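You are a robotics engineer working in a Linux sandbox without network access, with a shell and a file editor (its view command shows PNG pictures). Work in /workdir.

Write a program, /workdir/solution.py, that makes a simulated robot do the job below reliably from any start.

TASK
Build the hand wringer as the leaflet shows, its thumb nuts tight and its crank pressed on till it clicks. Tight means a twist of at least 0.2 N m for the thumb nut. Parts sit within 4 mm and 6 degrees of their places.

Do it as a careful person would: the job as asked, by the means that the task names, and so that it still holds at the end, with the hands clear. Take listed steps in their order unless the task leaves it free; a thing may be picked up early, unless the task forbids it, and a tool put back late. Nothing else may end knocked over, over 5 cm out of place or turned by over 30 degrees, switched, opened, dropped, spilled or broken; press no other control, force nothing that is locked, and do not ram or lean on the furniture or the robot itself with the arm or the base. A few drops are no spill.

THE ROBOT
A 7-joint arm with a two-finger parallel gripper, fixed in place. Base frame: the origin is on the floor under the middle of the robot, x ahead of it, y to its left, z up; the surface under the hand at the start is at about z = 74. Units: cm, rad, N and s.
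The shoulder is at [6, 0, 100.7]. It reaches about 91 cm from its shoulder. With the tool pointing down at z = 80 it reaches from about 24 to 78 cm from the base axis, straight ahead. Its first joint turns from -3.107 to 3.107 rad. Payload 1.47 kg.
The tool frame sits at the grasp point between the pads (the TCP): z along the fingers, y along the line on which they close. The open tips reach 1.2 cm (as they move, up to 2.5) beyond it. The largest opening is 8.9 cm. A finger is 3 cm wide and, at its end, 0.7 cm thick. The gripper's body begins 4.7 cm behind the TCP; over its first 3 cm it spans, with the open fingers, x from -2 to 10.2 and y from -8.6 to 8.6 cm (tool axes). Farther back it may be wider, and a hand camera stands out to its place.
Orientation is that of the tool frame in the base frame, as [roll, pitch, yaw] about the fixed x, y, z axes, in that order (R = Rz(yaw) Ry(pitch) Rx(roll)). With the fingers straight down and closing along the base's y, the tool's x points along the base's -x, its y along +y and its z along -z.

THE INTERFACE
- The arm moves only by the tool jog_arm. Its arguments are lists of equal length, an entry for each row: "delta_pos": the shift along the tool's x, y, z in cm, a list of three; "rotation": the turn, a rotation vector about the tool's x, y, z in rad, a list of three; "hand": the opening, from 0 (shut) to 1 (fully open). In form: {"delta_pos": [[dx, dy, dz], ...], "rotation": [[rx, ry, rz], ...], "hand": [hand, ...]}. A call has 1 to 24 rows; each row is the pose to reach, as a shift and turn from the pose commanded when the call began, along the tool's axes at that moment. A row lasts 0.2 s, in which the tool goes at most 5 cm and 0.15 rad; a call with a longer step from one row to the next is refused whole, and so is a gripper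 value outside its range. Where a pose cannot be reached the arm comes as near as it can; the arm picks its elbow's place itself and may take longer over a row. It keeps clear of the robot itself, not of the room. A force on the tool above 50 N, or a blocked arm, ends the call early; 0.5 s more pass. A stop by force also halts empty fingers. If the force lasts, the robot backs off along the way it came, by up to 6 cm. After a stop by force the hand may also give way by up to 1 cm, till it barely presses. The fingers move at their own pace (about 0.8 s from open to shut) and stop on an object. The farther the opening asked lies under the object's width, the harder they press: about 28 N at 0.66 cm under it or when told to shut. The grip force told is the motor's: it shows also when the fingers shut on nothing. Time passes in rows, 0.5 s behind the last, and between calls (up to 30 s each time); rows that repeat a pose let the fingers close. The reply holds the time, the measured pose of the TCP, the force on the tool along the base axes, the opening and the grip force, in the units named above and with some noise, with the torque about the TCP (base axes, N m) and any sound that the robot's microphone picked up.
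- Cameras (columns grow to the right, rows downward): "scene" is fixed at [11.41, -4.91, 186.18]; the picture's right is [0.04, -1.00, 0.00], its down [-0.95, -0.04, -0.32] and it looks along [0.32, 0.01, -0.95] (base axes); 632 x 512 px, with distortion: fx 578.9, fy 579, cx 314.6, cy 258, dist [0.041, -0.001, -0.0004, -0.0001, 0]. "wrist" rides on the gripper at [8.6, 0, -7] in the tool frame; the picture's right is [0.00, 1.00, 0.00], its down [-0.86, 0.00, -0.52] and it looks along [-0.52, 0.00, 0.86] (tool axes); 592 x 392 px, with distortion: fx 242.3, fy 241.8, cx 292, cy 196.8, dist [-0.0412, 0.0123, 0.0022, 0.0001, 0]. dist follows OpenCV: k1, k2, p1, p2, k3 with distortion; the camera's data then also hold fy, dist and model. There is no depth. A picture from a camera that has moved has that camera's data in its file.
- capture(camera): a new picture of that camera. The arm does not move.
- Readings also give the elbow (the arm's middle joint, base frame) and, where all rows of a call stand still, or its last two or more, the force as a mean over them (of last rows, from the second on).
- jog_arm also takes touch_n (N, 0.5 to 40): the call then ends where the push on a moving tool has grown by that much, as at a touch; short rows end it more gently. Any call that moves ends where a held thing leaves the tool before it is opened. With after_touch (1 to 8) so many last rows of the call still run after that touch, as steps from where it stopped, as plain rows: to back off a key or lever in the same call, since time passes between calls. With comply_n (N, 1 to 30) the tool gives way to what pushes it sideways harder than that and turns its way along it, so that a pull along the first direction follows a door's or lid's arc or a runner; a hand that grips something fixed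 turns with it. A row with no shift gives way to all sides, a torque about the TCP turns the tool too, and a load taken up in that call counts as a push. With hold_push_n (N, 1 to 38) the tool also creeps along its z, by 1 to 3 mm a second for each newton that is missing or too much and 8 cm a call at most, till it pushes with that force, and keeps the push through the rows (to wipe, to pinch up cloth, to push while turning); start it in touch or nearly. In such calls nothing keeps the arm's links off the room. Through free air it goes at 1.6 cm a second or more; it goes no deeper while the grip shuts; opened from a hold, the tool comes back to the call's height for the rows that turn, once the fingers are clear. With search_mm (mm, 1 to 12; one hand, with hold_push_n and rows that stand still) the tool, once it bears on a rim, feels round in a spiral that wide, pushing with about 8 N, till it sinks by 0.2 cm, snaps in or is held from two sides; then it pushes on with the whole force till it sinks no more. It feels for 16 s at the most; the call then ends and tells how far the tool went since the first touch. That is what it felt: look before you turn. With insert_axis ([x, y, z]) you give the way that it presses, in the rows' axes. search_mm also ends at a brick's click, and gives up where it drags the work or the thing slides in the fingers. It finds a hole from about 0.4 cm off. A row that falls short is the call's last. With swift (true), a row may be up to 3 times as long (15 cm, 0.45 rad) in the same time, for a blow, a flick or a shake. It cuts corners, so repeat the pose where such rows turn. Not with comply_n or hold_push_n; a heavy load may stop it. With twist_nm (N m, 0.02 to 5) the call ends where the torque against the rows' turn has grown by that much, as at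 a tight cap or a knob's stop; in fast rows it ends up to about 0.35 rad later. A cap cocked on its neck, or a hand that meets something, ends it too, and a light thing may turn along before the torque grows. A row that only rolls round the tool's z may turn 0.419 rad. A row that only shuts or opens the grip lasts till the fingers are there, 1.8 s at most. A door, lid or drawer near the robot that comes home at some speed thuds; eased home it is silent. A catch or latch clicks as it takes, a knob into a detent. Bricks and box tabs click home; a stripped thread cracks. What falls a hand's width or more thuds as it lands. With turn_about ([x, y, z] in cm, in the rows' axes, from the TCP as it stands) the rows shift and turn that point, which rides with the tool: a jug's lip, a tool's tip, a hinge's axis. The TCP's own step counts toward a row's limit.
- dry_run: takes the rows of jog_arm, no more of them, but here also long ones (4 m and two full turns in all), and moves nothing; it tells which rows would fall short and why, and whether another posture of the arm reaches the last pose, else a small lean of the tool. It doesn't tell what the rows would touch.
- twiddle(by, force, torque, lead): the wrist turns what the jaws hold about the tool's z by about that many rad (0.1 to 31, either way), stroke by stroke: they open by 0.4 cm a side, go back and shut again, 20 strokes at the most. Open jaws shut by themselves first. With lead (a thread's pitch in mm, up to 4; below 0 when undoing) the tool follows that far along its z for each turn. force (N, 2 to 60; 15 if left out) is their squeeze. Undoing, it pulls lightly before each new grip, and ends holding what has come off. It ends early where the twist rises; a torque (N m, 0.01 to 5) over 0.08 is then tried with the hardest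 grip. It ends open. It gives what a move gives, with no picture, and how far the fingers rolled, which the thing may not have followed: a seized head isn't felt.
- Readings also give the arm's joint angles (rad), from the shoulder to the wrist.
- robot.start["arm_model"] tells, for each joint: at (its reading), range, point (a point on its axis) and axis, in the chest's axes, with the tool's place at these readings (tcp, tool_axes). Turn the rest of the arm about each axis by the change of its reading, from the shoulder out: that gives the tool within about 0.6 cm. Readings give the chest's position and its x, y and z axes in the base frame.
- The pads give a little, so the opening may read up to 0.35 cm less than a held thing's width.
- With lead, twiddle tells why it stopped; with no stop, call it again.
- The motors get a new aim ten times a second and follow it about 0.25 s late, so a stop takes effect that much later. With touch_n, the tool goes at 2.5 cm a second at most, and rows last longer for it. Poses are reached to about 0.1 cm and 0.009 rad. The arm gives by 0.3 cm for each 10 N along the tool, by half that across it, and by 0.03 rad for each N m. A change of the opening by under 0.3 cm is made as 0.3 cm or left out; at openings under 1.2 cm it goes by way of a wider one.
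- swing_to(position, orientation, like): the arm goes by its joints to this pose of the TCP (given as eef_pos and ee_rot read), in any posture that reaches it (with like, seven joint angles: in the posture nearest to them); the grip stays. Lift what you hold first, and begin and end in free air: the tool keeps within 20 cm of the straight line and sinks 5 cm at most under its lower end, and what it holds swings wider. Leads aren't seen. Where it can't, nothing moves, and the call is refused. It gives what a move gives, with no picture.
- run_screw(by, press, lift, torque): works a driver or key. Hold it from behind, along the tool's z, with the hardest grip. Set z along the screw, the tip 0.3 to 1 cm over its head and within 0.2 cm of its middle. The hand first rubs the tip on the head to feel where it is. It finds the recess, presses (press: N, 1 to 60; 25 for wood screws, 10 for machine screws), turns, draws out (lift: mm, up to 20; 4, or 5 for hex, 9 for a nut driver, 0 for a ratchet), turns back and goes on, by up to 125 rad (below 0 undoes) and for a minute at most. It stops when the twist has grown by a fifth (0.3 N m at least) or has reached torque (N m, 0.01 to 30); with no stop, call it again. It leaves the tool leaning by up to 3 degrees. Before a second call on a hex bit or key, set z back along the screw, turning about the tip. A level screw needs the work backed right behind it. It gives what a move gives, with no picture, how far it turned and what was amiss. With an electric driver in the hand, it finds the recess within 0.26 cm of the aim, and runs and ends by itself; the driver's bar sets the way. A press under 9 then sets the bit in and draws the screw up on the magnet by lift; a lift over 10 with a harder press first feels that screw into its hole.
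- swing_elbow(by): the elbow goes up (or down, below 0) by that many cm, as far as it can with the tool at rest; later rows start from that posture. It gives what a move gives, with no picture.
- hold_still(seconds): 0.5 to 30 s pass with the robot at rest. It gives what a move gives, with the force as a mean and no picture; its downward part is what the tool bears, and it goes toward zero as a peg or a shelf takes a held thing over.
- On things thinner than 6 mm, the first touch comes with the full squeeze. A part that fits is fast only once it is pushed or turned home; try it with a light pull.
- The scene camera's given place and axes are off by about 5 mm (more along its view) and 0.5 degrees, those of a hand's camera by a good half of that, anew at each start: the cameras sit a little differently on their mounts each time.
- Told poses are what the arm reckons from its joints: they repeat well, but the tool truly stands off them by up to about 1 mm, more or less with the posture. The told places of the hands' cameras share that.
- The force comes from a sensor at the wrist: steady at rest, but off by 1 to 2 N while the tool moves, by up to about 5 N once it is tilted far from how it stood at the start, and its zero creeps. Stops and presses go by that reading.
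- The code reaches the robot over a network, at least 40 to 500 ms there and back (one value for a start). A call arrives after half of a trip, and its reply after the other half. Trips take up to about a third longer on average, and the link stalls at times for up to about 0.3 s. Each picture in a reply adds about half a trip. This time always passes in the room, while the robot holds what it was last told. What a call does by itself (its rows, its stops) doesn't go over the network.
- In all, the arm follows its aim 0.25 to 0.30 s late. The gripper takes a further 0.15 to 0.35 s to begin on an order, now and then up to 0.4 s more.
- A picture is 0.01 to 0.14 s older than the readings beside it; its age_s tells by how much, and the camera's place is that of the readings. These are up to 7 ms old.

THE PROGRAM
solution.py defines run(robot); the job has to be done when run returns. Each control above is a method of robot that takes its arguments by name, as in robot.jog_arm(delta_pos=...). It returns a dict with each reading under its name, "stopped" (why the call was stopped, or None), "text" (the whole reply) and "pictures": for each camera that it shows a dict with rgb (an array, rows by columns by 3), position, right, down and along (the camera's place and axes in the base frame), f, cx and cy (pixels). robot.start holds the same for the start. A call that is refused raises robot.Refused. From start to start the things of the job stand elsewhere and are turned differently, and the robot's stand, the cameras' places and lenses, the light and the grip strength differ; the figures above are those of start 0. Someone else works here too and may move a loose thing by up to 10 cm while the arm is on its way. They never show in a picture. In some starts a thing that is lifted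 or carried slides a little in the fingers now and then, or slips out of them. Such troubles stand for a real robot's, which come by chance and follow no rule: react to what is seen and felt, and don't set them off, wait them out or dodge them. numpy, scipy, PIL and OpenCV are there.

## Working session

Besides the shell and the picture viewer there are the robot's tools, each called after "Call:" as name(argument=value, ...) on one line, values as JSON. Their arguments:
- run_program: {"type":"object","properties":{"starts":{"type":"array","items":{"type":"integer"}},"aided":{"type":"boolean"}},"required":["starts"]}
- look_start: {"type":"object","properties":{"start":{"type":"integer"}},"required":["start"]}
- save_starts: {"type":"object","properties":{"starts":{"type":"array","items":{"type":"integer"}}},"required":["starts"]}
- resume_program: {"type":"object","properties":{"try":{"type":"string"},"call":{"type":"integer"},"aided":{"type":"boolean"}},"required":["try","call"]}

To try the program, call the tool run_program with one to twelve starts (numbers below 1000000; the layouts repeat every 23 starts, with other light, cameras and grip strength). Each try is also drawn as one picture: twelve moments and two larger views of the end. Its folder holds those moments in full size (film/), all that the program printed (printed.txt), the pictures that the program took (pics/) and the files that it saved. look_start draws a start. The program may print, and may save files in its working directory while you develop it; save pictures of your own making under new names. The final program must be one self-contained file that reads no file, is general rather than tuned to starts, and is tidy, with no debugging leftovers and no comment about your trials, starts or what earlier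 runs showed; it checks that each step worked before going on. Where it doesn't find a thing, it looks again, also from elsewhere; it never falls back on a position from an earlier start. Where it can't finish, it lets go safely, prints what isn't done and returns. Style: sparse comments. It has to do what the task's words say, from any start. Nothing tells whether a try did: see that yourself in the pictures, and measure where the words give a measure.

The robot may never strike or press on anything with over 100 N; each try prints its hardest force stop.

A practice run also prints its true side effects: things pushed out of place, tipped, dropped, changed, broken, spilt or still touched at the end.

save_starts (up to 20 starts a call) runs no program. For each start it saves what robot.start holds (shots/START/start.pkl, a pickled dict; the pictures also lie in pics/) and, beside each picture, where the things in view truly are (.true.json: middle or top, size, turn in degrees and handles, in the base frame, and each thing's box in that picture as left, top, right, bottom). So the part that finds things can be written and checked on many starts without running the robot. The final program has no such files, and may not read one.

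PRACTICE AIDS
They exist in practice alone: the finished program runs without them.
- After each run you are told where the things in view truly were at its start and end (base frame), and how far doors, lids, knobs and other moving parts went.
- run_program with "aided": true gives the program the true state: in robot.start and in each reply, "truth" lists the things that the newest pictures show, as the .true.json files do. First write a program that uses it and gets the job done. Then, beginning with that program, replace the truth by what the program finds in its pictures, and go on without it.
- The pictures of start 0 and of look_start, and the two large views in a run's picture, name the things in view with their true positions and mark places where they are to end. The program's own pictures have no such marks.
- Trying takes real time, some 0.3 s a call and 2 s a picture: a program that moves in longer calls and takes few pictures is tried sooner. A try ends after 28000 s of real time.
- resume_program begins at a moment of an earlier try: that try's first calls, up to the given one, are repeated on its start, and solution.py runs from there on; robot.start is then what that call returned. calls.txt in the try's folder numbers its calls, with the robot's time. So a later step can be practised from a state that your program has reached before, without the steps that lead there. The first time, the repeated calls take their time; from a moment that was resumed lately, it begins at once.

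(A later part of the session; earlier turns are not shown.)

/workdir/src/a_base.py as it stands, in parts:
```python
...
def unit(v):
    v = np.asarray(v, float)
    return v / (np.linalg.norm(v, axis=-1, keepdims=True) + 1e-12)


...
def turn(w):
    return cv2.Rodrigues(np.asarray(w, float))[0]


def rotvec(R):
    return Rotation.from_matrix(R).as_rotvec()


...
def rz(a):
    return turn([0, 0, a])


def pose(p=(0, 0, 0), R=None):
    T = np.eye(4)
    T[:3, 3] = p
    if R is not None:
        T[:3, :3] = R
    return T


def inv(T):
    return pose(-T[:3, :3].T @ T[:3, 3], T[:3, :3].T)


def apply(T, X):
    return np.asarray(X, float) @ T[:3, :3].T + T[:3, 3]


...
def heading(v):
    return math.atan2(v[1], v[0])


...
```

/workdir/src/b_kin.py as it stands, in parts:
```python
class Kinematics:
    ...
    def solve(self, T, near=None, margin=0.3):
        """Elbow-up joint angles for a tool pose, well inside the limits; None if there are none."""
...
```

```bash
cd /workdir && head -42 runs/006_start0/printed.txt | cut -c1-170; ls runs/006_start0/pics/*.png | xargs -n1 basename | tr '\n' ' '; cat > tmp/mont.py <<'E'
import sys,cv2,glob,numpy as np
# mont.py run out scale cols crop(x0,y0,x1,y1) idx...
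run,out,sc,cols=sys.argv[1],sys.argv[2],float(sys.argv[3]),int(sys.argv[4])
x0,y0,x1,y1=map(int,sys.argv[5].split(','))
fs=sorted(glob.glob(glob.glob(f'/workdir/runs/{run}*')[0]+'/pics/*_wrist.png'))
ims=[]
for a in sys.argv[6:]:
    f=fs[int(a)]
    im=cv2.resize(cv2.imread(f)[y0:y1,x0:x1],None,fx=sc,fy=sc,interpolation=cv2.INTER_CUBIC)
    cv2.putText(im,a+':'+f.split('/')[-1][:-10],(4,18),0,.6,(0,255,255),1); ims.append(im)
while len(ims)%cols: ims.append(ims[0]*0)
cv2.imwrite('/workdir/tmp/'+out+'.png',np.vstack([np.hstack(ims[i:i+cols]) for i in range(0,len(ims),cols)]))
E
python3 tmp/mont.py 006 a 2.6 3 190,110,400,290 1 2 3 4 5 6 7 8 9 10
```

```text
[-0.251 -0.256  0.     2.126  0.     1.272  1.32 ] [-0.251, -0.257, 0.0, 2.128, 0.002, 1.272, 1.318] 1.4
swing t 2.6 err [-0.05 -0.05 -0.07] [ 0.002  0.002 -0.   ]  [-0.4, -0.1, -0.1] 8.88
go t 3.5 err [-0.04 -0.04  0.03] [ 0.002  0.002 -0.   ]  [-0.1, 0.0, 0.1] 8.88
go t 4.3 err [-0.04 -0.04  0.03] [ 0.002  0.001 -0.   ]  [-0.1, -0.2, 0.1] 8.88
go t 5.2 err [-0.04 -0.04  0.03] [ 0.002  0.001 -0.   ]  [-0.3, -0.1, 0.2] 8.88
go t 6.1 err [ 0.05  0.05 -0.01] [ 0.002  0.002 -0.   ]  [0.0, -0.1, -0.1] 8.88
go t 7.0 err [ 0.01  0.01 -0.04] [ 0.002  0.001 -0.   ]  [-0.1, -0.2, 0.1] 8.88
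go t 7.9 err [-0.03 -0.02  0.04] [ 0.002  0.001 -0.   ]  [0.0, 0.0, -0.2] 8.88
go t 8.7 err [ 0.01  0.01 -0.03] [ 0.002  0.002 -0.   ]  [-0.1, 0.1, 0.2] 8.88
go t 9.6 err [-0.04 -0.04  0.02] [ 0.002  0.001 -0.   ]  [-0.2, -0.2, 0.1] 8.88
go t 10.5 err [-0.03  0.    0.04] [ 0.002  0.001 -0.   ]  [-0.2, -0.2, 0.0] 8.88
go t 11.3 err [ 0.02 -0.04  0.01] [ 0.002  0.001 -0.   ]  [-0.1, 0.2, 0.2] 8.88
go t 13.0 err [-0.02  0.03 -0.07] [ 0.002  0.002 -0.   ]  [0.0, -0.1, -0.2] 8.88
go t 13.8 err [-0.01  0.03  0.  ] [ 0.002  0.001 -0.   ]  [-0.1, 0.0, 0.0] 8.88
go t 15.7 err [-0.03 -0.01 -0.08] [ 0.002  0.001 -0.   ]  [-0.2, 0.2, 0.0] 8.88
go t 16.6 err [-0.01 -0.01 -0.07] [ 0.002  0.002 -0.   ]  [-0.1, 0.1, 0.0] 8.88
[-0.415  0.494 -0.041  1.307 -0.266  1.22  -1.944] [-0.433, 0.492, -0.016, 1.309, -0.283, 1.22, -1.936] 2.3
swing t 21.1 err [ 0.    -0.002  0.   ] [-0.002  0.001  0.   ]  [-0.2, -0.1, 0.0] 8.88
go t 23.4 err [ 0.02  -0.022  0.   ] [-0.002  0.001 -0.002]  [-0.1, 0.0, -0.1] 8.88
  cam in tool [ 8.54   0.058 -6.913] [-0.517  0.002  0.856] [ 61.6  -22.73  85.53] [-0.    -0.748 -0.664]
go t 25.8 err [-0.03   0.028 -0.01 ] [-0.002 -0.002 -0.001]  [0.0, 0.1, 0.3] 8.88
[-0.525  0.643  0.     1.016 -0.     1.482  1.045] [-0.483, 0.639, -0.073, 1.023, 0.044, 1.478, 1.025] 2.0
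swing t 30.0 err [-0.01 -0.02  0.04] [-0.002 -0.002 -0.002]  [-0.2, -0.1, -0.1] 8.88
go t 32.3 err [-0.07 -0.05 -0.02] [-0.002 -0.002 -0.   ]  [0.0, 0.0, 0.2] 8.88
  cam in tool [ 8.724 -0.083 -6.962] [-0.518 -0.001  0.855] [ 61.5  -40.94  87.93] [ 0.003  0.516 -0.857]
go t 34.6 err [ 0.02  0.05 -0.02] [-0.002 -0.001 -0.   ]  [0.2, -0.1, -0.4] 8.88
[-0.677  0.255  0.031  1.712  0.302  0.873 -0.808] [-0.733, 0.251, 0.094, 1.717, 0.283, 0.866, -0.798] 1.5
swing t 37.5 err [-0.029 -0.02   0.01 ] [-0.001 -0.001 -0.001]  [0.0, -0.1, 0.0] 8.88
go t 39.8 err [-0.049  0.01  -0.044] [ 0.001 -0.001 -0.002]  [0.0, -0.2, 0.1] 8.88
  cam in tool [ 8.66   0.095 -6.951] [-0.515  0.001  0.857] [ 63.06 -34.1   89.8 ] [-0.14  0.   -0.99]
go t 42.2 err [-0.009  0.01   0.01 ] [-0.001 -0.001 -0.003]  [0.0, -0.3, 0.1] 8.88
[ 0.435  0.088 -0.006  1.901 -0.159  0.885  0.513] [0.398, 0.089, 0.031, 1.895, -0.166, 0.892, 0.515] 1.2
swing t 44.6 err [-0.006  0.01   0.03 ] [-0.003  0.002  0.002]  [0.0, -0.2, 0.0] 8.88
go t 46.9 err [-0.026 -0.03  -0.067] [-0.003  0.003  0.003]  [-0.2, -0.1, 0.2] 8.88
  cam in tool [ 8.647  0.11  -6.933] [-0.516 -0.001  0.856] [64.24 21.21 89.38] [-0.243 -0.003 -0.97 ]
go t 49.2 err [-0.066  0.     0.   ] [-0.002  0.002  0.004]  [0.0, -0.2, -0.2] 8.88
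[0.287 0.488 0.022 1.255 0.167 1.493 1.071] [0.311, 0.49, -0.01, 1.248, 0.18, 1.499, 1.063] 0.8
swing t 50.8 err [0.037 0.033 0.04 ] [-0.002  0.     0.003]  [-0.3, -0.1, -0.6] 8.88
go t 53.0 err [-0.023  0.043 -0.043] [-0.003  0.002  0.001]  [0.0, -0.1, -0.3] 8.88
  cam in tool [ 8.737  0.022 -7.005] [-0.516 -0.002  0.857] [67.8  14.53 87.13] [-0.478  0.477 -0.738]
go t 55.3 err [ 0.007 -0.057 -0.05 ] [-0.003  0.002  0.001]  [-0.2, -0.1, -0.4] 8.88
[0.287 0.345 0.021 1.496 0.194 1.245 1.819] [0.328, 0.344, -0.03, 1.497, 0.209, 1.248, 1.81] 0.9
000_scene.png 000_wrist.png 022_wrist.png 027_wrist.png 032_wrist.png 037_wrist.png 042_wrist.png 047_wrist.png 052_wrist.png 057_wrist.png 062_wrist.png 067_wrist.png 072_wrist.png 077_wrist.png 082_wrist.png 088_wrist.png 093_wrist.png 
```

View /workdir/tmp/a.png

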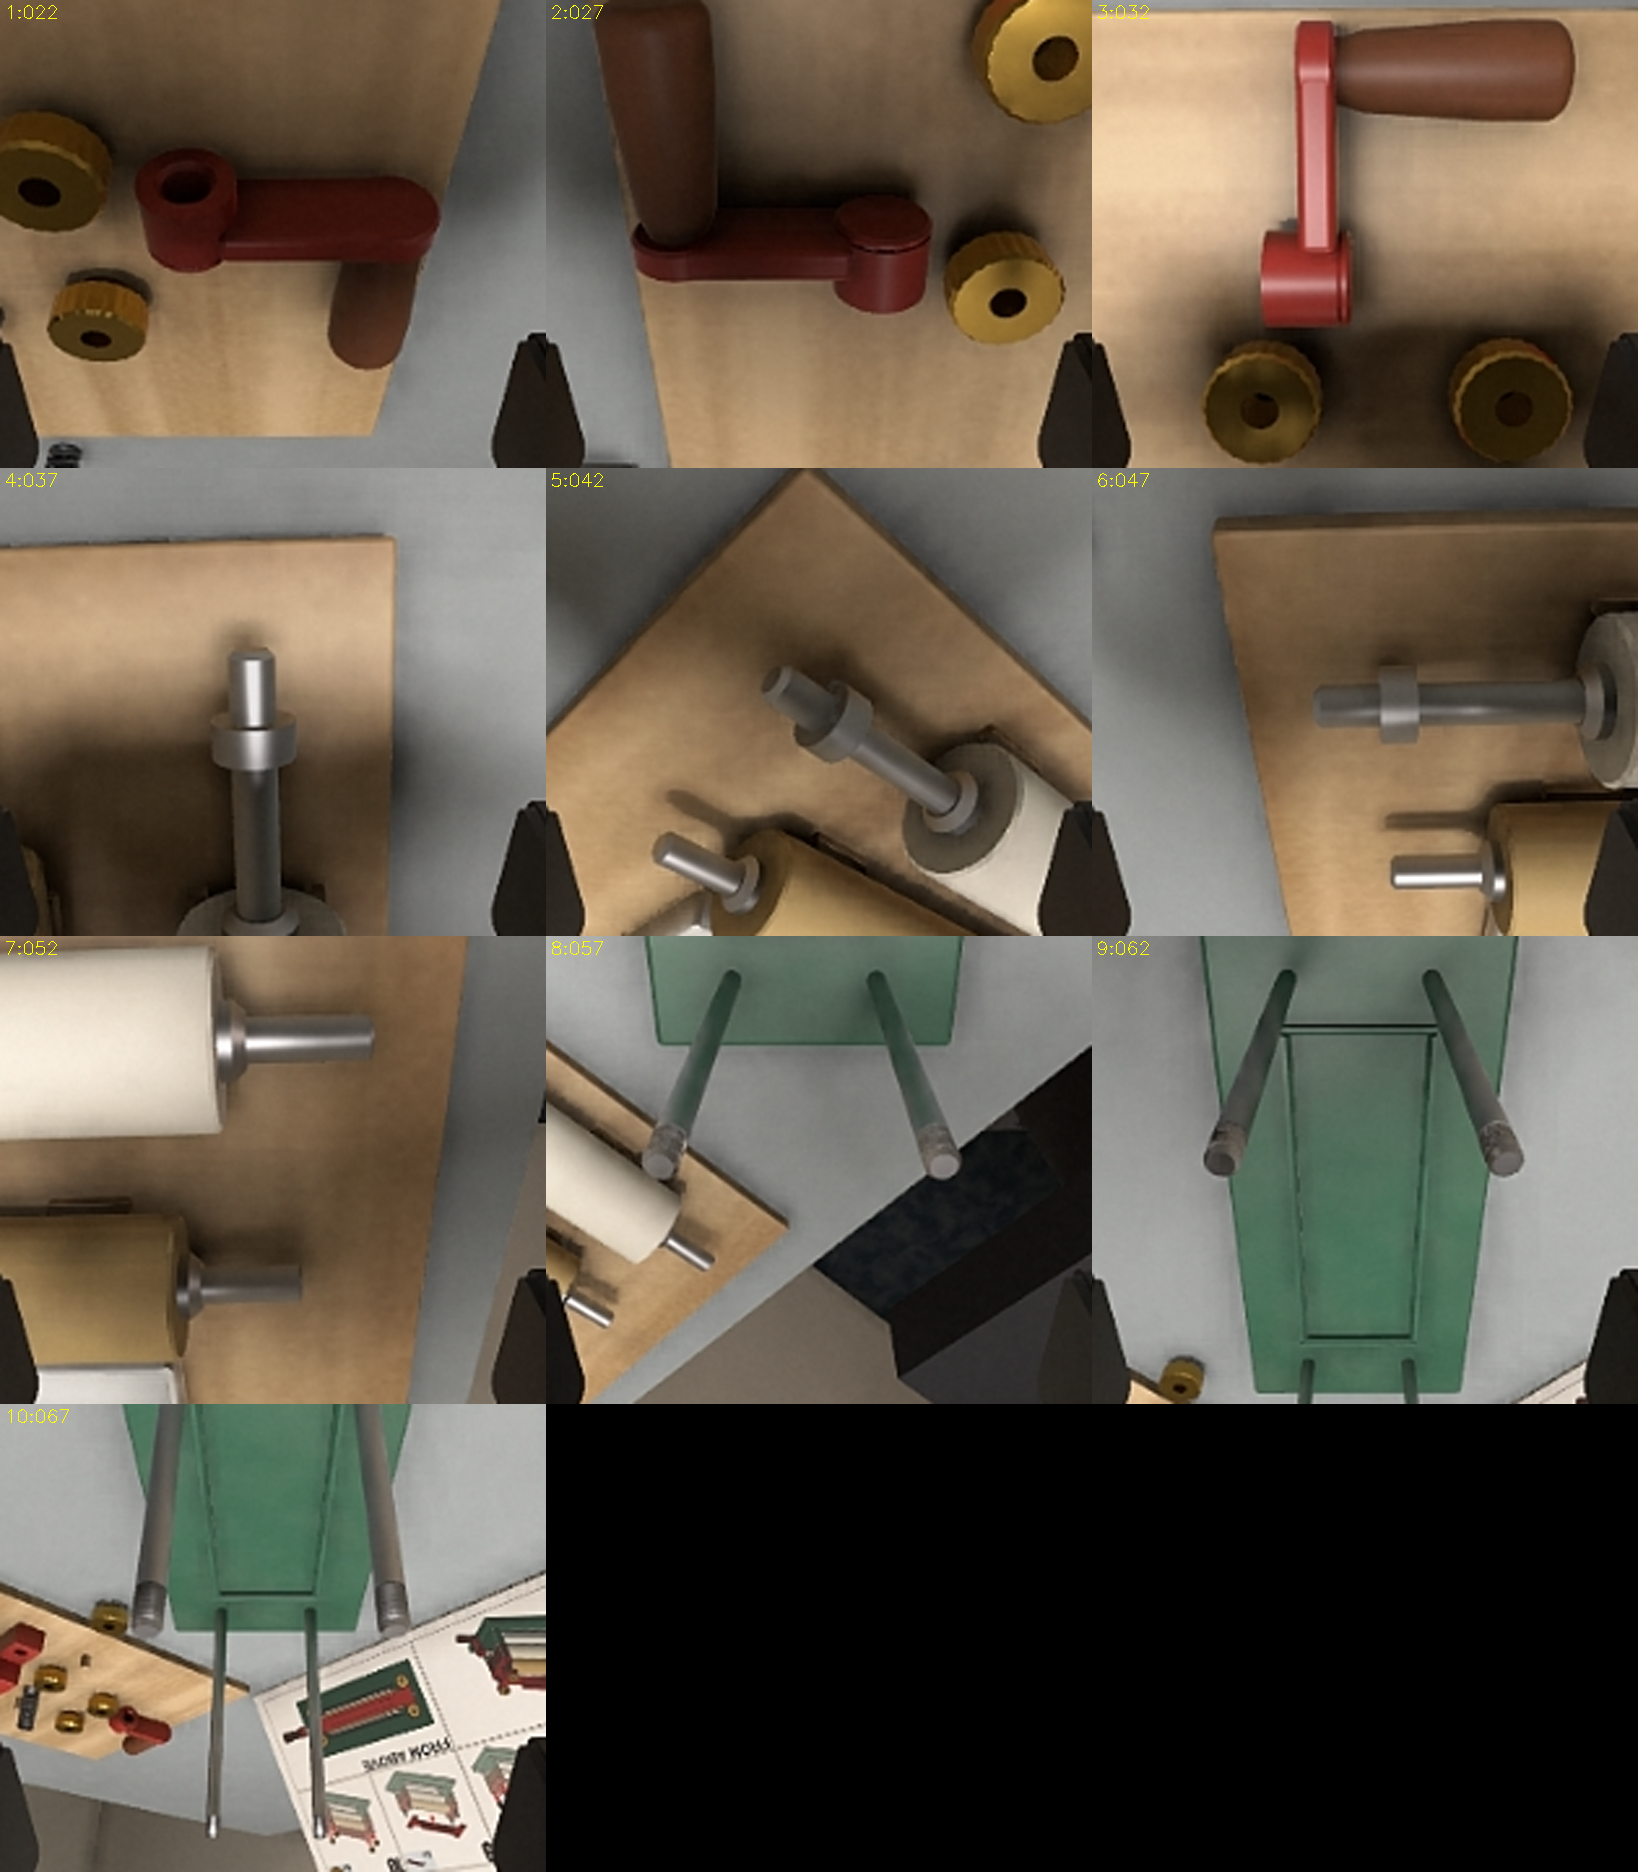

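```bash
cd /workdir && python3 tmp/mont.py 006 a 2.4 3 180,120,410,280 11 12 13 14 15
```

```text
(no output)
```

View /workdir/tmp/a.png

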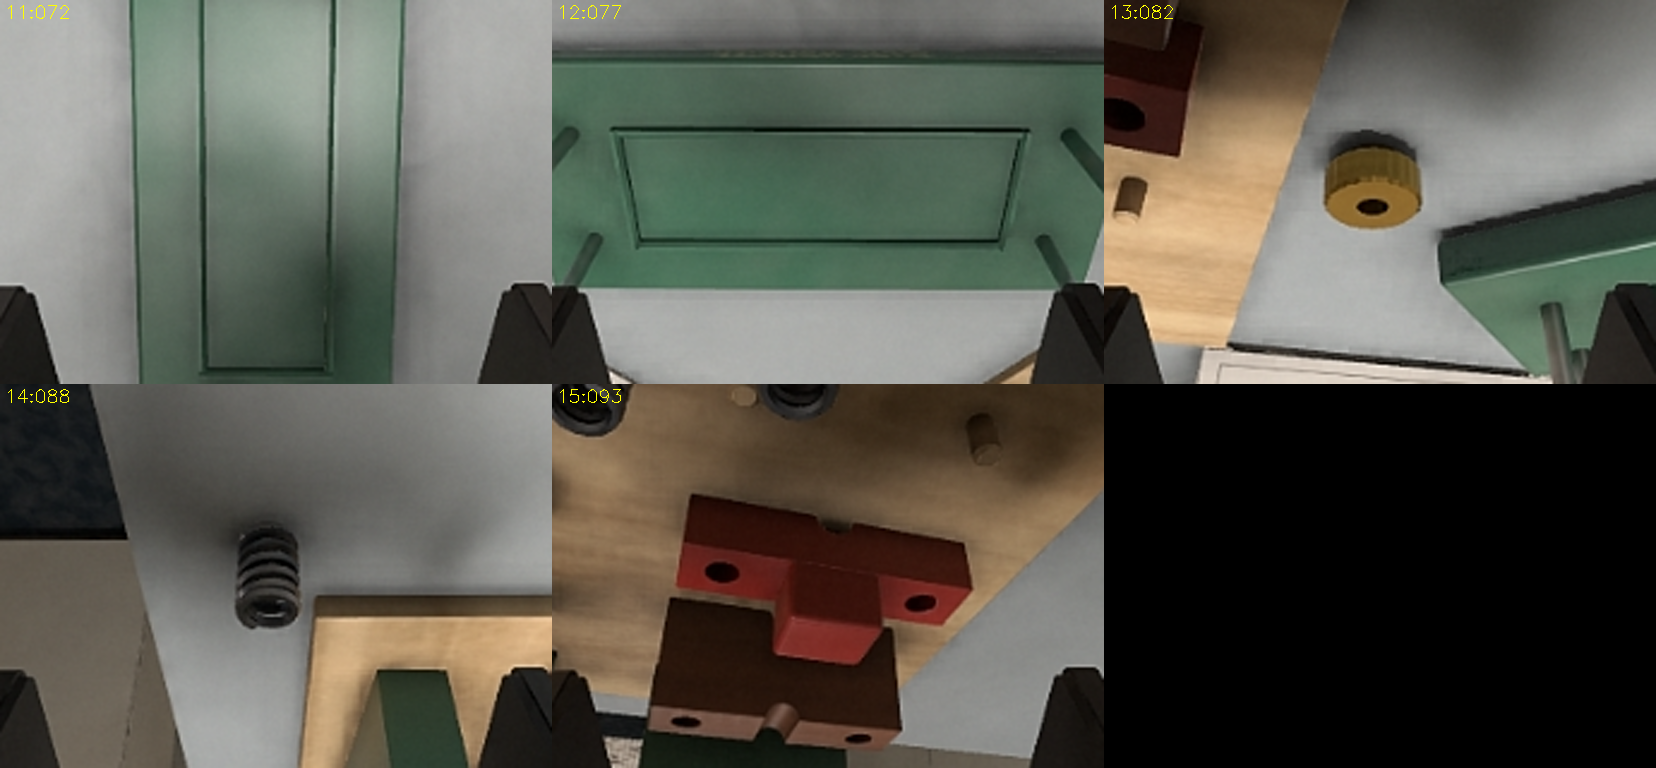

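Call:
save_starts(starts=[23,25,31,48,1013])

```text
shots/23: start.pkl, pics/000_scene.true.json, pics/000_wrist.true.json
shots/25: start.pkl, pics/000_scene.true.json, pics/000_wrist.true.json
shots/31: start.pkl, pics/000_scene.true.json, pics/000_wrist.true.json
shots/48: start.pkl, pics/000_scene.true.json, pics/000_wrist.true.json
shots/1013: start.pkl, pics/000_scene.true.json, pics/000_wrist.true.json
```

```bash
cd /workdir && python3 - <<'E'
import json,pickle
for s in (0,23,2,25,48,8,31,1,1013):
    T=json.load(open(f'shots/{s}/pics/000_scene.true.json'))['things']
    d=pickle.load(open(f'shots/{s}/start.pkl','rb'))
    print(s,[(t['centre'][:2],t['tilt']) for t in T if t['name'] in('wringer bed','pressure spring','thumb nut')],d['eef_pos'],d['pictures']['scene']['position'],d['pictures']['wrist']['dist'][:2], d['chest position'])
E
cd tmp; python3 - <<'E'
import re,numpy as np
from scipy.spatial.transform import Rotation
import pickle
for s in list(range(6))+[23,25]:
    d=pickle.load(open(f'../shots/{s}/start.pkl','rb')); w=d['pictures']['wrist']
    R=Rotation.from_euler('xyz',d['ee_rot']).as_matrix()
    print(s,np.round(w['position']-(d['eef_pos']+R@[8.6,0,-7]),3),np.round(R.T@w['along'],4),np.round(R.T@w['right'],4),w['cx'],w['cy'])
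E
```

```text
0 [([47.5, -1.4], 0), ([30.7, -19.9], 0), ([52.8, -38.4], 0), ([51.2, -34.6], 0), ([52.1, -51.3], 0), ([49.6, -19.6], 0)] [44.45, -12.93, 99.91] [ 11.41  -4.91 186.18] [-0.0412  0.0123] [-0.02, 0.01, 100.7]
23 [([47.5, -1.4], 0), ([30.7, -19.9], 0), ([52.8, -38.4], 0), ([51.2, -34.6], 0), ([52.1, -51.3], 0), ([49.6, -19.6], 0)] [47.76, -1.46, 102.02] [ 20.16 -79.73 149.88] [-0.0412  0.0123] [0.01, -0.01, 100.69]
2 [([38.9, 41.0], 0), ([46.5, 24.5], 90), ([65.9, 12.9], 0), ([59.3, 16.8], 0), ([62.2, -2.5], 0), ([58.5, 28.8], 0)] [9.7, 51.78, 107.7] [ 55.67 -31.81 163.59] [-0.0412  0.0123] [-0.0, 0.02, 100.71]
25 [([38.9, 41.1], 0), ([46.5, 24.5], 90), ([65.9, 12.9], 0), ([59.3, 16.8], 0), ([62.2, -2.5], 0), ([58.5, 28.9], 0)] [19.52, 33.67, 100.77] [ 47.92 -28.51 168.4 ] [-0.0412  0.0123] [-0.01, -0.01, 100.7]
48 [([38.9, 41.1], 0), ([46.5, 24.5], 90), ([65.9, 12.9], 0), ([59.3, 16.8], 0), ([62.2, -2.5], 0), ([58.5, 28.9], 0)] [45.72, -7.26, 107.81] [ 69.41 -36.98 152.08] [-0.0412  0.0123] [0.0, 0.01, 100.69]
8 [([48.1, 8.8], 0), ([51.8, -10.3], 90), ([50.3, -32.5], 0), ([44.7, -23.2], 0), ([41.7, -37.8], 0), ([35.8, -9.9], 90)] [46.13, 26.82, 102.5] [ 21.15 -60.86 163.17] [-0.0412  0.0123] [0.0, -0.0, 100.72]
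31 [([48.1, 8.8], 0), ([51.8, -10.3], 90), ([50.3, -32.5], 0), ([44.7, -23.2], 0), ([41.7, -37.8], 0), ([35.8, -9.9], 90)] [39.84, -2.31, 109.75] [ -8.9  -47.56 157.96] [-0.0412  0.0123] [0.01, -0.01, 100.7]
1 [([29.7, 38.8], 0), ([53.9, 40.0], 0), ([57.1, 23.5], 0), ([74.5, 27.9], 0), ([72.8, 25.1], 0), ([58.5, 35.9], 0)] [45.85, -6.51, 107.35] [ 55.87 -24.12 168.44] [-0.0412  0.0123] [-0.01, 0.01, 100.71]
1013 [([29.7, 38.8], 0), ([53.9, 40.0], 0), ([57.1, 23.5], 0), ([74.5, 27.9], 0), ([72.8, 25.1], 0), ([58.5, 35.9], 0)] [22.19, 33.98, 105.45] [ 51.67 -20.1  172.77] [-0.0412  0.0123] [0.01, 0.0, 100.7]
0 [ 0.06  -0.114 -0.06 ] [-5.180e-01 -7.000e-04  8.554e-01] [-9.e-04  1.e+00  2.e-04] 292.0 196.8
1 [-0.11  -0.067 -0.04 ] [-5.165e-01 -5.000e-04  8.563e-01] [-7.e-04  1.e+00  0.e+00] 292.0 196.8
2 [ 0.02   0.032 -0.04 ] [-5.169e-01  2.000e-04  8.561e-01] [1.4e-03 1.0e+00 8.0e-04] 292.0 196.8
3 [-0.03  -0.069 -0.01 ] [-5.171e-01  3.000e-04  8.559e-01] [ 5.e-04  1.e+00 -2.e-04] 292.0 196.8
4 [-0.08  -0.112 -0.02 ] [-5.162e-01 -7.000e-04  8.564e-01] [5.0e-04 1.0e+00 1.1e-03] 292.0 196.8
5 [ 0.05  0.09 -0.03] [-5.172e-01 -8.000e-04  8.558e-01] [-1.3e-03  1.0e+00  3.0e-04] 292.0 196.8
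23 [-0.002  0.084 -0.006] [-0.5163 -0.001   0.8564] [-1.5e-03  1.0e+00  3.0e-04] 292.0 196.8
25 [ 0.054 -0.079 -0.023] [-0.5164 -0.0014  0.8564] [-2.4e-03  1.0e+00  2.0e-04] 292.0 196.8
```

```bash
cd /workdir && cat > src/c_shape.py <<'E'


class Shape:
    """A part's edges, round outlines and solids, in its own axes."""

    def __init__(self, step=0.3):
        self.step = step
        self.points, self.tangents = np.zeros((0, 3)), np.zeros((0, 3))
        self.cones, self.boxes, self.rounds = [], [], []

    def add(self, points, tangents):
        self.points = np.vstack([self.points, points])
        self.tangents = np.vstack([self.tangents, np.broadcast_to(tangents, points.shape)])

    def fractions(self, length):
        n = max(2, int(length / self.step + 0.37))
        return ((np.arange(n) + 0.7) / (n + 0.4))[:, None]

    def line(self, a, b):
        a, b = np.array(a, float), np.array(b, float)
        self.add(a + (b - a) * self.fractions(np.linalg.norm(b - a)), unit(b - a))

    def ring(self, centre, axis, radius, start=0.0, sweep=2 * math.pi, n=24):
        u, v = np.eye(3)[(axis + 1) % 3], np.eye(3)[(axis + 2) % 3]
        a = (start + sweep * (np.arange(n) + 0.5) / n)[:, None]
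        self.add(centre + radius * (np.cos(a) * u + np.sin(a) * v), np.cos(a) * v - np.sin(a) * u)

    def outline(self, corners, z):
        for a, b in zip(corners, corners[1:] + corners[:1]):
            self.line((*a, z), (*b, z))

    def prism(self, corners, lo, hi):
        self.outline(corners, lo)
        self.outline(corners, hi)
        for c in corners:
            self.line((*c, lo), (*c, hi))

    def box(self, lo, hi):
        self.boxes.append((np.array(lo, float), np.array(hi, float)))

    def rod(self, centre, axis, lo, hi, radius, end_radius=None, rings=(0, 1)):
        ends = [np.array(centre, float) + np.eye(3)[axis] * t for t in (lo, hi)]
        radii = (radius, end_radius or radius)
        f = self.fractions(hi - lo)
        self.cones.append((ends[0] + (ends[1] - ends[0]) * f, axis, radii[0] + (radii[1] - radii[0]) * f))
        self.rounds.append((np.array(centre, float), axis, lo, hi, sum(radii) / 2))
        for i in rings:
            self.ring(ends[i], axis, radii[i], n=24 if radius > 0.6 else 12)

    def edges(self, eye):
        """Points and tangents of all edges, with the outlines of round solids as seen from `eye`."""
        points, tangents = [self.points], [self.tangents]
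        for spine, axis, radius in self.cones:
            a = np.eye(3)[axis]
            d = (eye - spine[0]) * (1 - a)
            s = np.minimum(radius / (np.linalg.norm(d) + 1e-9), 1.0)
            d = unit(d)
            side = np.cross(a, d)
            for sign in (-1, 1):
                points.append(spine + radius * (s * d + sign * np.sqrt(1 - s * s) * side))
                tangents.append(np.broadcast_to(a, spine.shape))
        return np.vstack(points), np.vstack(tangents)

    def entry(self, X, D, grow=0.0):
        """The least t >= 0 at which each ray X + t D is inside a solid; inf if it never is."""
        D = np.where(np.abs(D) < 1e-9, 1e-9, D)
        X = np.broadcast_to(X, D.shape)
        best = np.full(len(D), np.inf)
        for lo, hi in self.boxes:
            g = np.maximum(grow, (lo - hi) * 0.45)
            a, b = (lo - g - X) / D, (hi + g - X) / D
            near, far = np.maximum(np.minimum(a, b).max(1), 0), np.maximum(a, b).min(1)
            best = np.where(near < far, np.minimum(best, near), best)
        for centre, axis, lo, hi, radius in self.rounds:
            Y = X - centre
            i, j = (axis + 1) % 3, (axis + 2) % 3
            A = D[:, i] ** 2 + D[:, j] ** 2
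            B = D[:, i] * Y[:, i] + D[:, j] * Y[:, j]
            root = np.sqrt(np.maximum(B * B - A * (Y[:, i] ** 2 + Y[:, j] ** 2 - (radius + grow) ** 2), 0))
            a, b = (lo - grow - Y[:, axis]) / D[:, axis], (hi + grow - Y[:, axis]) / D[:, axis]
            near = np.maximum(np.maximum(np.minimum(a, b), (-B - root) / A), 0)
            far = np.minimum(np.maximum(a, b), (-B + root) / A)
            best = np.where(near < far, np.minimum(best, near), best)
        return best

    def distance(self, X):
        """Distance of points from the solids, negative inside."""
        best = np.full(len(X), np.inf)
        for lo, hi in self.boxes:
            d = np.maximum(lo - X, X - hi)
            best = np.minimum(best, np.linalg.norm(np.maximum(d, 0), axis=1) + np.minimum(d.max(1), 0))
        for centre, axis, lo, hi, radius in self.rounds:
            Y = X - centre
            a = np.maximum(lo - Y[:, axis], Y[:, axis] - hi)
            r = np.hypot(Y[:, (axis + 1) % 3], Y[:, (axis + 2) % 3]) - radius
            best = np.minimum(best, np.hypot(np.maximum(a, 0), np.maximum(r, 0)) + np.minimum(np.maximum(a, r), 0))
        return best


def rectangle(x, y):
    return [(-x, -y), (x, -y), (x, y), (-x, y)]
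E
cat > src/e_view.py <<'E'


class View:
    """A picture with its camera. `mount` corrects the told place of the camera."""

    def __init__(self, picture, mount, shift=(0, 0, 0), opening=None):
        self.rgb = np.asarray(picture["rgb"], np.float32)
        u, _, vt = np.linalg.svd(np.array([picture["right"], picture["down"], picture["along"]], float).T)
        self.told = pose(np.asarray(picture["position"], float) - shift, u @ vt)
        self.K = np.array([[picture["f"], 0, picture["cx"]], [0, picture.get("fy", picture["f"]), picture["cy"]],
                           [0, 0, 1.0]])
        self.dist = np.array(picture.get("dist", np.zeros(5)), float)
        self.mount = mount
        self.height, self.width = self.rgb.shape[:2]
        self.free = np.ones((self.height, self.width), bool)

    @property
    def T(self):
        return self.told @ self.mount

    def pixels(self, Q):
        z = np.maximum(Q[..., 2], 1e-3)
        x, y = np.clip(Q[..., 0] / z, -2, 2), np.clip(Q[..., 1] / z, -2, 2)
        k1, k2, p1, p2, k3 = self.dist
        r2 = x * x + y * y
        f = 1 + r2 * (k1 + r2 * (k2 + r2 * k3))
        u = x * f + 2 * p1 * x * y + p2 * (r2 + 2 * x * x)
        v = y * f + p1 * (r2 + 2 * y * y) + 2 * p2 * x * y
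        return np.stack([u * self.K[0, 0] + self.K[0, 2], v * self.K[1, 1] + self.K[1, 2]], -1)

    def project(self, X):
        return self.pixels(apply(inv(self.T), X))

    def rays(self, uv):
        xy = cv2.undistortPoints(np.asarray(uv, float).reshape(-1, 1, 2), self.K, self.dist).reshape(-1, 2)
        return np.c_[xy, np.ones(len(xy))] @ self.T[:3, :3].T

    def on_level(self, uv, z):
        d, eye = self.rays(uv), self.T[:3, 3]
        return eye + d * ((z - eye[2]) / np.minimum(d[:, 2:], -1e-3))

    def inside(self, uv, border=4):
        ok = ((uv[..., 0] >= border) & (uv[..., 0] < self.width - border)
              & (uv[..., 1] >= border) & (uv[..., 1] < self.height - border))
        return ok & self.at(self.free, uv)

    def at(self, image, uv):
        return image[np.clip(np.rint(uv[..., 1]), 0, self.height - 1).astype(int),
                     np.clip(np.rint(uv[..., 0]), 0, self.width - 1).astype(int)]

    def nearest_edges(self, uv, normal, reach):
        """Offset along each normal to the best edge within `reach` pixels, and that edge's strength."""
        n = int(2 * reach) + 4
        s = np.arange(-n, n + 1) * 0.5
        along = normal[:, ::-1] * [1, -1]
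        profile = 0
        for t in (-1.0, 0.0, 1.0):
            m = ((uv + t * along)[:, None] + s[:, None] * normal[:, None]).astype(np.float32)
            profile = profile + cv2.remap(self.rgb, m, None, cv2.INTER_CUBIC, borderMode=cv2.BORDER_REPLICATE) / 3
        a, b = profile[:, 3:], profile[:, :-3]
        g = np.linalg.norm(a - b, axis=2) / np.sqrt((a + b).mean(2).clip(0) / 200 + 0.15)
        s = (s[3:] + s[:-3])[1:-1] / 2
        left, mid, right = g[:, :-2], g[:, 1:-1], g[:, 2:]
        merit = np.where((mid >= left) & (mid > right), mid / (mid + 25), 0) * np.exp(-(s / reach) ** 2)
        rows, k = np.arange(len(uv)), merit.argmax(1)
        left, mid, right = left[rows, k], mid[rows, k], right[rows, k]
        fine = 0.25 * (right - left) / np.maximum(2 * mid - left - right, 1e-3)
        return s[k] + np.clip(fine, -0.25, 0.25), mid * (merit[rows, k] > 0)
E
cat > tmp/dims.py <<'E'
import glob,json,pickle,sys,re
S=lambda *n: ''.join(open(f'/workdir/src/{x}.py').read() for x in n)
exec(S('a_base','c_shape','e_view'))
np.set_printoptions(precision=3,suppress=True,linewidth=170)
D=dict(bedx=14.5,bedy=6.5,bedh=2.0,rodx=11.5,rody=3.0,rodr=.4,rodh=17.0,frx=9.45,fry=3.25,frh=2.3,fix=9.15,fiy=2.95,
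 bx=1.1,by=4.1,hy=3.0,hr=.48,gr=.5,pedh=5.0,woodh=4.1,flh=1.6,prh=3.6,bossy=1.3,bossx=1.1,
 rl=10.,rr=2.,sr=.45,idl=13.,dl0=13.,dl1=16.3,c0=14.3,c1=15.,cr=.8,shr=.8,shl=10.25,
 px=9.,py=2.8,ph=1.6,pw=.2,
 brx=12.6,bry=4.2,brc=10.4,brw=1.5,brh=.8,ribx=7.5,riby=.7,ribh=2.6,bhx=11.5,bhy=3.,bhr=.48,
 nr=1.3,nh=1.6,nb=.5,nhr=.4,spr=.7,sph=2.4,spi=.45,
 hubr=1.0,hubl=1.9,a0=.85,a1=1.55,aw=.8,al=4.5,hl=6.2,hr0=.65,hr1=.95,sor=.5)
D0=dict(D)
def shapes(D):
    class O: pass
    d=O(); d.__dict__.update(D); out={}
    def mk(step):
        s=Shape(step); cnt=iter(CNT.get(len(out),[])); rec=[]
        def fr(length):
            n=next(cnt,None) or max(2,int(length/step+.37)); rec.append(n); return ((np.arange(n)+.7)/(n+.4))[:,None]
        s.fractions=fr; CNT[len(out)]=rec; return s
    s=mk(.5); s.outline(rectangle(d.bedx,d.bedy),d.bedh); s.box((-d.bedx,-d.bedy,0),(d.bedx,d.bedy,d.bedh))
    for c in rectangle(d.bedx,d.bedy): s.line((*c,0),(*c,d.bedh))
    s.outline(rectangle(d.frx,d.fry),d.frh); s.outline(rectangle(d.fix,d.fiy),d.frh)
    for c in rectangle(d.rodx,d.rody): s.rod((*c,0),2,d.bedh,d.rodh,d.rodr)
    out['bed']=s
    for nm,h in (('ped',d.pedh),('wood',d.woodh),('press',d.flh)):
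        s=mk(.25); s.prism(rectangle(d.bx,d.by),0,h); s.box((-d.bx,-d.by,0),(d.bx,d.by,h))
        for y in (-d.hy,d.hy): s.ring((0,y,h),2,d.hr)
        if nm=='press': s.prism(rectangle(d.bossx,d.bossy),h,d.prh); s.box((-d.bossx,-d.bossy,h-.3),(d.bossx,d.bossy,d.prh))
        else:
            for y in (-d.gr,d.gr): s.line((-d.bx,y,h),(d.bx,y,h))
        out[nm]=s
    for nm in ('drive','idle'):
        s=mk(.3); s.rod((0,0,0),0,-d.rl,d.rl,d.rr)
        s.rod((0,0,0),0,d.rl,d.shl,d.shr,rings=(1,));s.rod((0,0,0),0,-d.shl,-d.rl,d.shr,rings=(0,))
        s.rod((0,0,0),0,-(d.idl if nm=='idle' else d.dl0),-d.shl-.3,d.sr,rings=(0,))
        s.rod((0,0,0),0,d.shl+.3,d.idl if nm=='idle' else d.dl1,d.sr,rings=(1,))
        if nm=='drive': s.rod((0,0,0),0,d.c0,d.c1,d.cr)
        out[nm]=s
    s=mk(.4); s.outline(rectangle(d.px,d.py),d.ph); s.outline(rectangle(d.px-d.pw,d.py-d.pw),d.ph); s.outline(rectangle(d.px,d.py),0); s.box((-d.px,-d.py,0),(d.px,d.py,d.ph)); out['pan']=s
    s=mk(.3); h=[(d.brc,-d.brw),(d.brc,-d.bry),(d.brx,-d.bry),(d.brx,d.bry),(d.brc,d.bry),(d.brc,d.brw)]
    s.prism(h+[(-x,-y) for x,y in h],0,d.brh); s.prism(rectangle(d.ribx,d.riby),d.brh,d.ribh)
    s.box((-d.brx,-d.brw,0),(d.brx,d.brw,d.brh)); s.box((d.brc,-d.bry,0),(d.brx,d.bry,d.brh)); s.box((-d.brx,-d.bry,0),(-d.brc,d.bry,d.brh)); s.box((-d.ribx,-d.riby,0),(d.ribx,d.riby,d.ribh))
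    for c in rectangle(d.bhx,d.bhy): s.ring((*c,d.brh),2,d.bhr)
    out['bridge']=s
    s=mk(.2); s.rod((0,0,0),2,d.nb,d.nh,d.nr); s.ring((0,0,d.nh),2,d.nhr); out['nut']=s
    s=mk(.2); s.rod((0,0,0),2,0,d.sph,d.spr); s.ring((0,0,d.sph),2,d.spi); out['spring']=s
    s=mk(.2); s.rod((0,0,0),0,0,d.hubl,d.hubr); s.ring((0,0,0),0,d.sor)
    for x in (d.a0,d.a1):
        for y in (-d.aw,d.aw): s.line((x,y,-.8),(x,y,-d.al))
        s.ring((x,0,-d.al),0,d.aw,math.pi,math.pi,10)
    s.box((d.a0,-d.aw,-d.al),(d.a1,d.aw,0)); s.rod((0,0,-d.al),0,d.a1+.2,d.hl-.5,d.hr0,d.hr1,rings=()); s.ring((d.hl,0,-d.al),0,.6)
    out['crank']=s
    return out
CNT={}
SH=shapes(D)
def P(x,y,z,yaw): return pose((x,y,z),rz(math.radians(yaw)))
items=[['bed',P(47.5,-1.4,74,135)],['pan',P(46.8,34.7,74.9,1)],['bridge',P(46.6,42.7,74.9,1)],['drive',P(45.65,21.07,76.9,1)],['idle',P(47,28.1,76.9,1)]]
for nm,x in (('ped',35),('wood',40.5),('press',46)): items+=[[nm,P(x,-28.8,74.9,-2)],[nm,P(x,-41.2,74.9,2)]]
for c in ((30.7,-19.9,74),(52.8,-38.4,74.9),(51.2,-34.6,74.9),(52.1,-51.3,74)): items.append(['spring',P(*c,0)])
items.append(['nut',P(49.6,-19.6,74,0)])
mount=np.eye(4); views=[]
for r,lo in (('005',10),('006',1)):
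    for f in sorted(glob.glob(f'/workdir/runs/{r}_start0/pics/*_wrist.png'))[lo:]:
        c=json.load(open(f[:-4]+'.json')); c['rgb']=cv2.imread(f)[:,:,::-1]
        v=View(c,mount,np.array([.06,-.114,-.05])); v.name=f[14:17]+f[-14:-10]; views.append(v)
        m=np.ones((392,592),np.uint8); m[370:]=0
        for poly in ([(172,236),(196,236),(208,282),(175,372),(20,392),(82,335)],[(412,236),(388,236),(376,282),(409,372),(564,392),(502,335)]): cv2.fillPoly(m,[np.array(poly)],0)
        v.free=m>0
v=[v for v in views if v.name=='006/032'][0]
hub=v.on_level([(190+170/2.6,110+278/2.6)],75.9)[0]
items.append(['crank',pose(hub,np.array([[0,-1,0],[0,0,-1],[-1,0,0]]).T*[1,-1,1])])
for uv in ((190+170/2.6,110+410/2.6),(190+421/2.6,110+409/2.6)): items.append(['nut',pose(v.on_level([uv],76.5)[0]-[0,0,1.6])])
def samples(k,v,SH):
    nm,T=items[k]; eye=v.T[:3,3]; e=apply(inv(T),eye); p,t=SH[nm].edges(e)
    return apply(T,p),t@T[:3,:3].T
def step(reach,dims=False,pv=False):
    keys=list(D) if dims else []; N=6+6*len(items)+len(keys)+(3*len(views) if pv else 0); H=np.eye(N)*1e-2; g=np.zeros(N); res=[]
    alt=[shapes({**D,k:D[k]+.01}) for k in keys]; SH=shapes(D); b=6+6*len(items)
    for i,k in enumerate(keys): H[b+i,b+i]+=50; g[b+i]+=50*(D0[k]-D[k])
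    if pv: H[b+len(keys):,b+len(keys):]+=np.eye(3*len(views))*400
    for vi,v in enumerate(views):
        v.dbg=[]; C=inv(v.T); eye=v.T[:3,3]
        for k,(nm,T) in enumerate(items):
            X,t=samples(k,v,SH); Q=apply(C,X); uv=v.pixels(Q); ok=v.inside(uv)&(Q[:,2]>3)&(Q[:,2]<32)
            if ok.sum()<10: continue
            for n2,T2 in items:
                I=inv(T2); ok&=SH[n2].entry(apply(I,X),(eye-X)@I[:3,:3].T,-.05)>1
            if ok.sum()<10: continue
            X,t,Q,uv=X[ok],t[ok],Q[ok],uv[ok]
            n=unit(v.project(X+.05*t)-uv)[:,::-1]*[1,-1]
            off,st=v.nearest_edges(uv,n,reach)
            w=(st/(st+25))**2/(1+(off/(reach*.35))**2)**2/.25
            G=np.c_[n,-(n*Q[:,:2]).sum(1)/Q[:,2]]*(v.K[0,0]/Q[:,2:]); Gw=G@v.T[:3,:3].T
            J=np.zeros((len(X),N)); J[:,:3]=-G; J[:,3:6]=-np.cross(Q,G); J[:,6+6*k:9+6*k]=Gw; J[:,9+6*k:12+6*k]=np.cross(X-T[:3,3],Gw)
            for i,s in enumerate(alt): J[:,b+i]=((samples(k,v,s)[0][ok]-X)*Gw).sum(1)/.01
            if pv: J[:,b+len(keys)+3*vi:b+len(keys)+3*vi+3]=-Gw
            H+=J.T@(J*w[:,None]); g+=J.T@(w*off); res.append(np.c_[off,w]); v.dbg.append((uv,off,st))
    for k,(nm,T) in enumerate(items):
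        i=9+6*k
        if nm in('nut','spring'): H[i:i+3,i:i+3]+=1e7*np.eye(3)
        elif nm in('drive','idle'): H[i:i+3,i:i+3]+=1e7*np.outer(T[:3,0],T[:3,0])
        elif nm!='crank': H[i:i+2,i:i+2]+=1e8*np.eye(2)
        if nm not in('crank','drive','idle') and dims: z0=74 if T[2,3]<74.45 else 74.9; H[i-1,i-1]+=3e3; g[i-1]+=3e3*(z0-T[2,3])
    x=np.linalg.solve(H,g)
    mount[:]=mount@pose(x[:3],turn(x[3:6]))
    for k,it in enumerate(items): it[1]=pose(it[1][:3,3]+x[6+6*k:9+6*k],turn(x[9+6*k:12+6*k])@it[1][:3,:3])
    for i,k in enumerate(keys): D[k]+=x[b+i]
    if pv:
        for vi,v in enumerate(views): d=x[b+len(keys)+3*vi:][:3]; v.told[:3,3]+=d; v.dd=getattr(v,'dd',0)+d
    r=np.vstack(res); print(reach,'rms %.2f'%np.sqrt((r[:,0]**2*r[:,1]).sum()/r[:,1].sum()),mount[:3,3],rotvec(mount[:3,:3]))
for r in (8,8,6,6,4,4,3,3): step(r)
for r in (3,3,2.5,2,2,2,1.5,1.5): step(r,True)
print({k:round(float(x),2) for k,x in D.items()})
for nm,T in items: print(nm,T[:3,3],'%.2f'%math.degrees(heading(T[:3,0])),end=' | ')
print(items[-3][1])
for r in (2,1.5,1.5): step(r,True,True)
print([(v.name,np.round(v.dd,2).tolist()) for v in views])
for v in views:
    im=cv2.resize(v.rgb[:,:,::-1].astype(np.uint8),None,fx=4,fy=4,interpolation=cv2.INTER_CUBIC)
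    for uv,off,st in v.dbg:
        for p,o,s in zip(uv,off,st): cv2.circle(im,tuple(int(x) for x in (p+.5)*4-.5),1,(0,255,0) if abs(o)<.6 and s>6 else (255,0,255),-1)
    cv2.imwrite('/workdir/tmp/ov_'+v.name.replace('/','_')+'.png',im)
E
time python3 tmp/dims.py
```

```text
8 rms 1.35 [ 0.015  0.051 -0.117] [0.002 0.001 0.002]
8 rms 1.06 [ 0.023  0.083 -0.2  ] [0.003 0.002 0.003]
6 rms 0.75 [ 0.026  0.093 -0.238] [0.003 0.002 0.003]
6 rms 0.71 [ 0.029  0.097 -0.26 ] [0.003 0.002 0.004]
4 rms 0.55 [ 0.031  0.098 -0.269] [0.003 0.002 0.004]
4 rms 0.55 [ 0.032  0.099 -0.274] [0.003 0.002 0.004]
3 rms 0.46 [ 0.033  0.099 -0.278] [0.003 0.002 0.004]
3 rms 0.46 [ 0.033  0.099 -0.28 ] [0.003 0.002 0.004]
3 rms 0.46 [ 0.032  0.094 -0.275] [0.003 0.002 0.004]
3 rms 0.39 [ 0.03   0.095 -0.275] [0.003 0.002 0.004]
2.5 rms 0.34 [ 0.029  0.096 -0.275] [0.003 0.002 0.004]
2 rms 0.29 [ 0.028  0.096 -0.274] [0.003 0.002 0.004]
2 rms 0.29 [ 0.027  0.096 -0.274] [0.003 0.002 0.004]
2 rms 0.29 [ 0.026  0.096 -0.274] [0.003 0.002 0.004]
1.5 rms 0.25 [ 0.025  0.095 -0.273] [0.003 0.002 0.004]
1.5 rms 0.24 [ 0.025  0.095 -0.273] [0.003 0.002 0.004]
{'bedx': 14.41, 'bedy': 6.44, 'bedh': 2.07, 'rodx': 11.49, 'rody': 3.0, 'rodr': 0.39, 'rodh': 16.97, 'frx': 9.39, 'fry': 3.18, 'frh': 2.33, 'fix': 9.09, 'fiy': 2.94, 'bx': 1.09, 'by': 4.18, 'hy': 2.99, 'hr': 0.48, 'gr': 0.56, 'pedh': 4.99, 'woodh': 4.05, 'flh': 1.76, 'prh': 3.66, 'bossy': 1.25, 'bossx': 1.05, 'rl': 9.9, 'rr': 2.0, 'sr': 0.5, 'idl': 12.93, 'dl0': 12.95, 'dl1': 16.38, 'c0': 14.24, 'c1': 15.04, 'cr': 0.89, 'shr': 0.88, 'shl': 10.22, 'px': 8.96, 'py': 2.85, 'ph': 1.59, 'pw': 0.22, 'brx': 12.59, 'bry': 4.18, 'brc': 10.4, 'brw': 1.49, 'brh': 0.72, 'ribx': 7.47, 'riby': 0.59, 'ribh': 2.48, 'bhx': 11.5, 'bhy': 2.99, 'bhr': 0.49, 'nr': 1.27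, 'nh': 1.63, 'nb': 0.54, 'nhr': 0.42, 'spr': 0.72, 'sph': 2.34, 'spi': 0.54, 'hubr': 1.07, 'hubl': 1.82, 'a0': 0.85, 'a1': 1.61, 'aw': 0.9, 'al': 4.52, 'hl': 6.43, 'hr0': 0.83, 'hr1': 1.03, 'sor': 0.6}
bed [47.538 -1.311 74.001] 134.60 | pan [46.836 34.841 74.923] 1.39 | bridge [46.644 42.727 74.979] 1.42 | drive [45.436 21.152 76.92 ] 1.42 | idle [46.914 28.159 76.934] 1.43 | ped [ 35.036 -28.772  74.901] -2.09 | ped [ 35.033 -41.161  74.882] 2.05 | wood [ 40.539 -28.769  74.935] -2.05 | wood [ 40.543 -41.143  74.917] 1.99 | press [ 46.035 -28.768  74.948] -2.04 | press [ 46.025 -41.144  74.914] 2.20 | spring [ 30.721 -19.883  74.011] -0.00 | spring [ 52.815 -38.384  74.913] -0.00 | spring [ 51.221 -34.588  74.936] -0.00 | spring [ 52.137 -51.311  74.027] 0.00 | nut [ 49.639 -19.582  73.996] -0.00 | crank [ 59.805 -31.965  76.049] -89.69 | nut [ 56.816 -31.777  74.904] 0.00 | nut [ 56.816 -37.564  74.902] -0.00 | [[  0.005  -0.019  -1.     59.805]
 [ -1.      0.004  -0.006 -31.965]
 [  0.004   1.     -0.019  76.049]
 [  0.      0.      0.      1.   ]]
2 rms 0.28 [ 0.027  0.07  -0.248] [0.003 0.002 0.004]
1.5 rms 0.22 [ 0.029  0.064 -0.248] [0.002 0.002 0.004]
1.5 rms 0.21 [ 0.029  0.06  -0.249] [0.002 0.002 0.004]
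[('005/027', [-0.01, -0.01, 0.01]), ('005/029', [-0.02, -0.01, 0.02]), ('005/032', [0.01, 0.02, -0.03]), ('005/034', [-0.02, -0.01, 0.02]), ('005/036', [-0.0, 0.01, 0.02]), ('005/042', [0.04, -0.01, 0.03]), ('005/044', [0.05, 0.01, 0.05]), ('005/047', [0.03, 0.02, 0.05]), ('005/049', [0.01, 0.02, 0.02]), ('005/051', [0.04, 0.03, 0.07]), ('005/055', [0.0, -0.02, 0.03]), ('006/022', [-0.04, 0.01, 0.01]), ('006/027', [-0.03, 0.02, -0.03]), ('006/032', [-0.05, -0.0, -0.0]), ('006/037', [0.04, 0.0, 0.0]), ('006/042', [0.02, -0.01, -0.04]), ('006/047', [0.04, -0.01, -0.03]), ('006/052', [0.0, 0.0, -0.04]), ('006/057', [-0.01, -0.01, -0.01]), ('006/062', [0.02, -0.02, -0.06]), ('006/067', [-0.02, 0.01, -0.02]), ('006/072', [-0.02, 0.0, -0.03]), ('006/077', [-0.01, -0.02, -0.02]), ('006/082', [-0.02, -0.02, -0.02]), ('006/088', [0.01, -0.01, -0.07]), ('006/093', [-0.03, 0.01, -0.01])]
real	0m35.271s
user	1m2.384s
sys	0m0.656s
```

```bash
cd /workdir/tmp && python3 - <<'E'
import cv2,numpy as np
def L(n,x,y,w=150,h=130): return cv2.imread(f'ov_{n}.png')[y*4:(y+h)*4,x*4:(x+w)*4]
cv2.imwrite('a.png',np.vstack([np.hstack([L('006_032',245,110),L('006_047',260,150),L('006_062',220,110)]),np.hstack([L('006_093',220,150),L('006_082',230,130),L('005_042',440,120)])]))
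E
```

```text
(no output)
```

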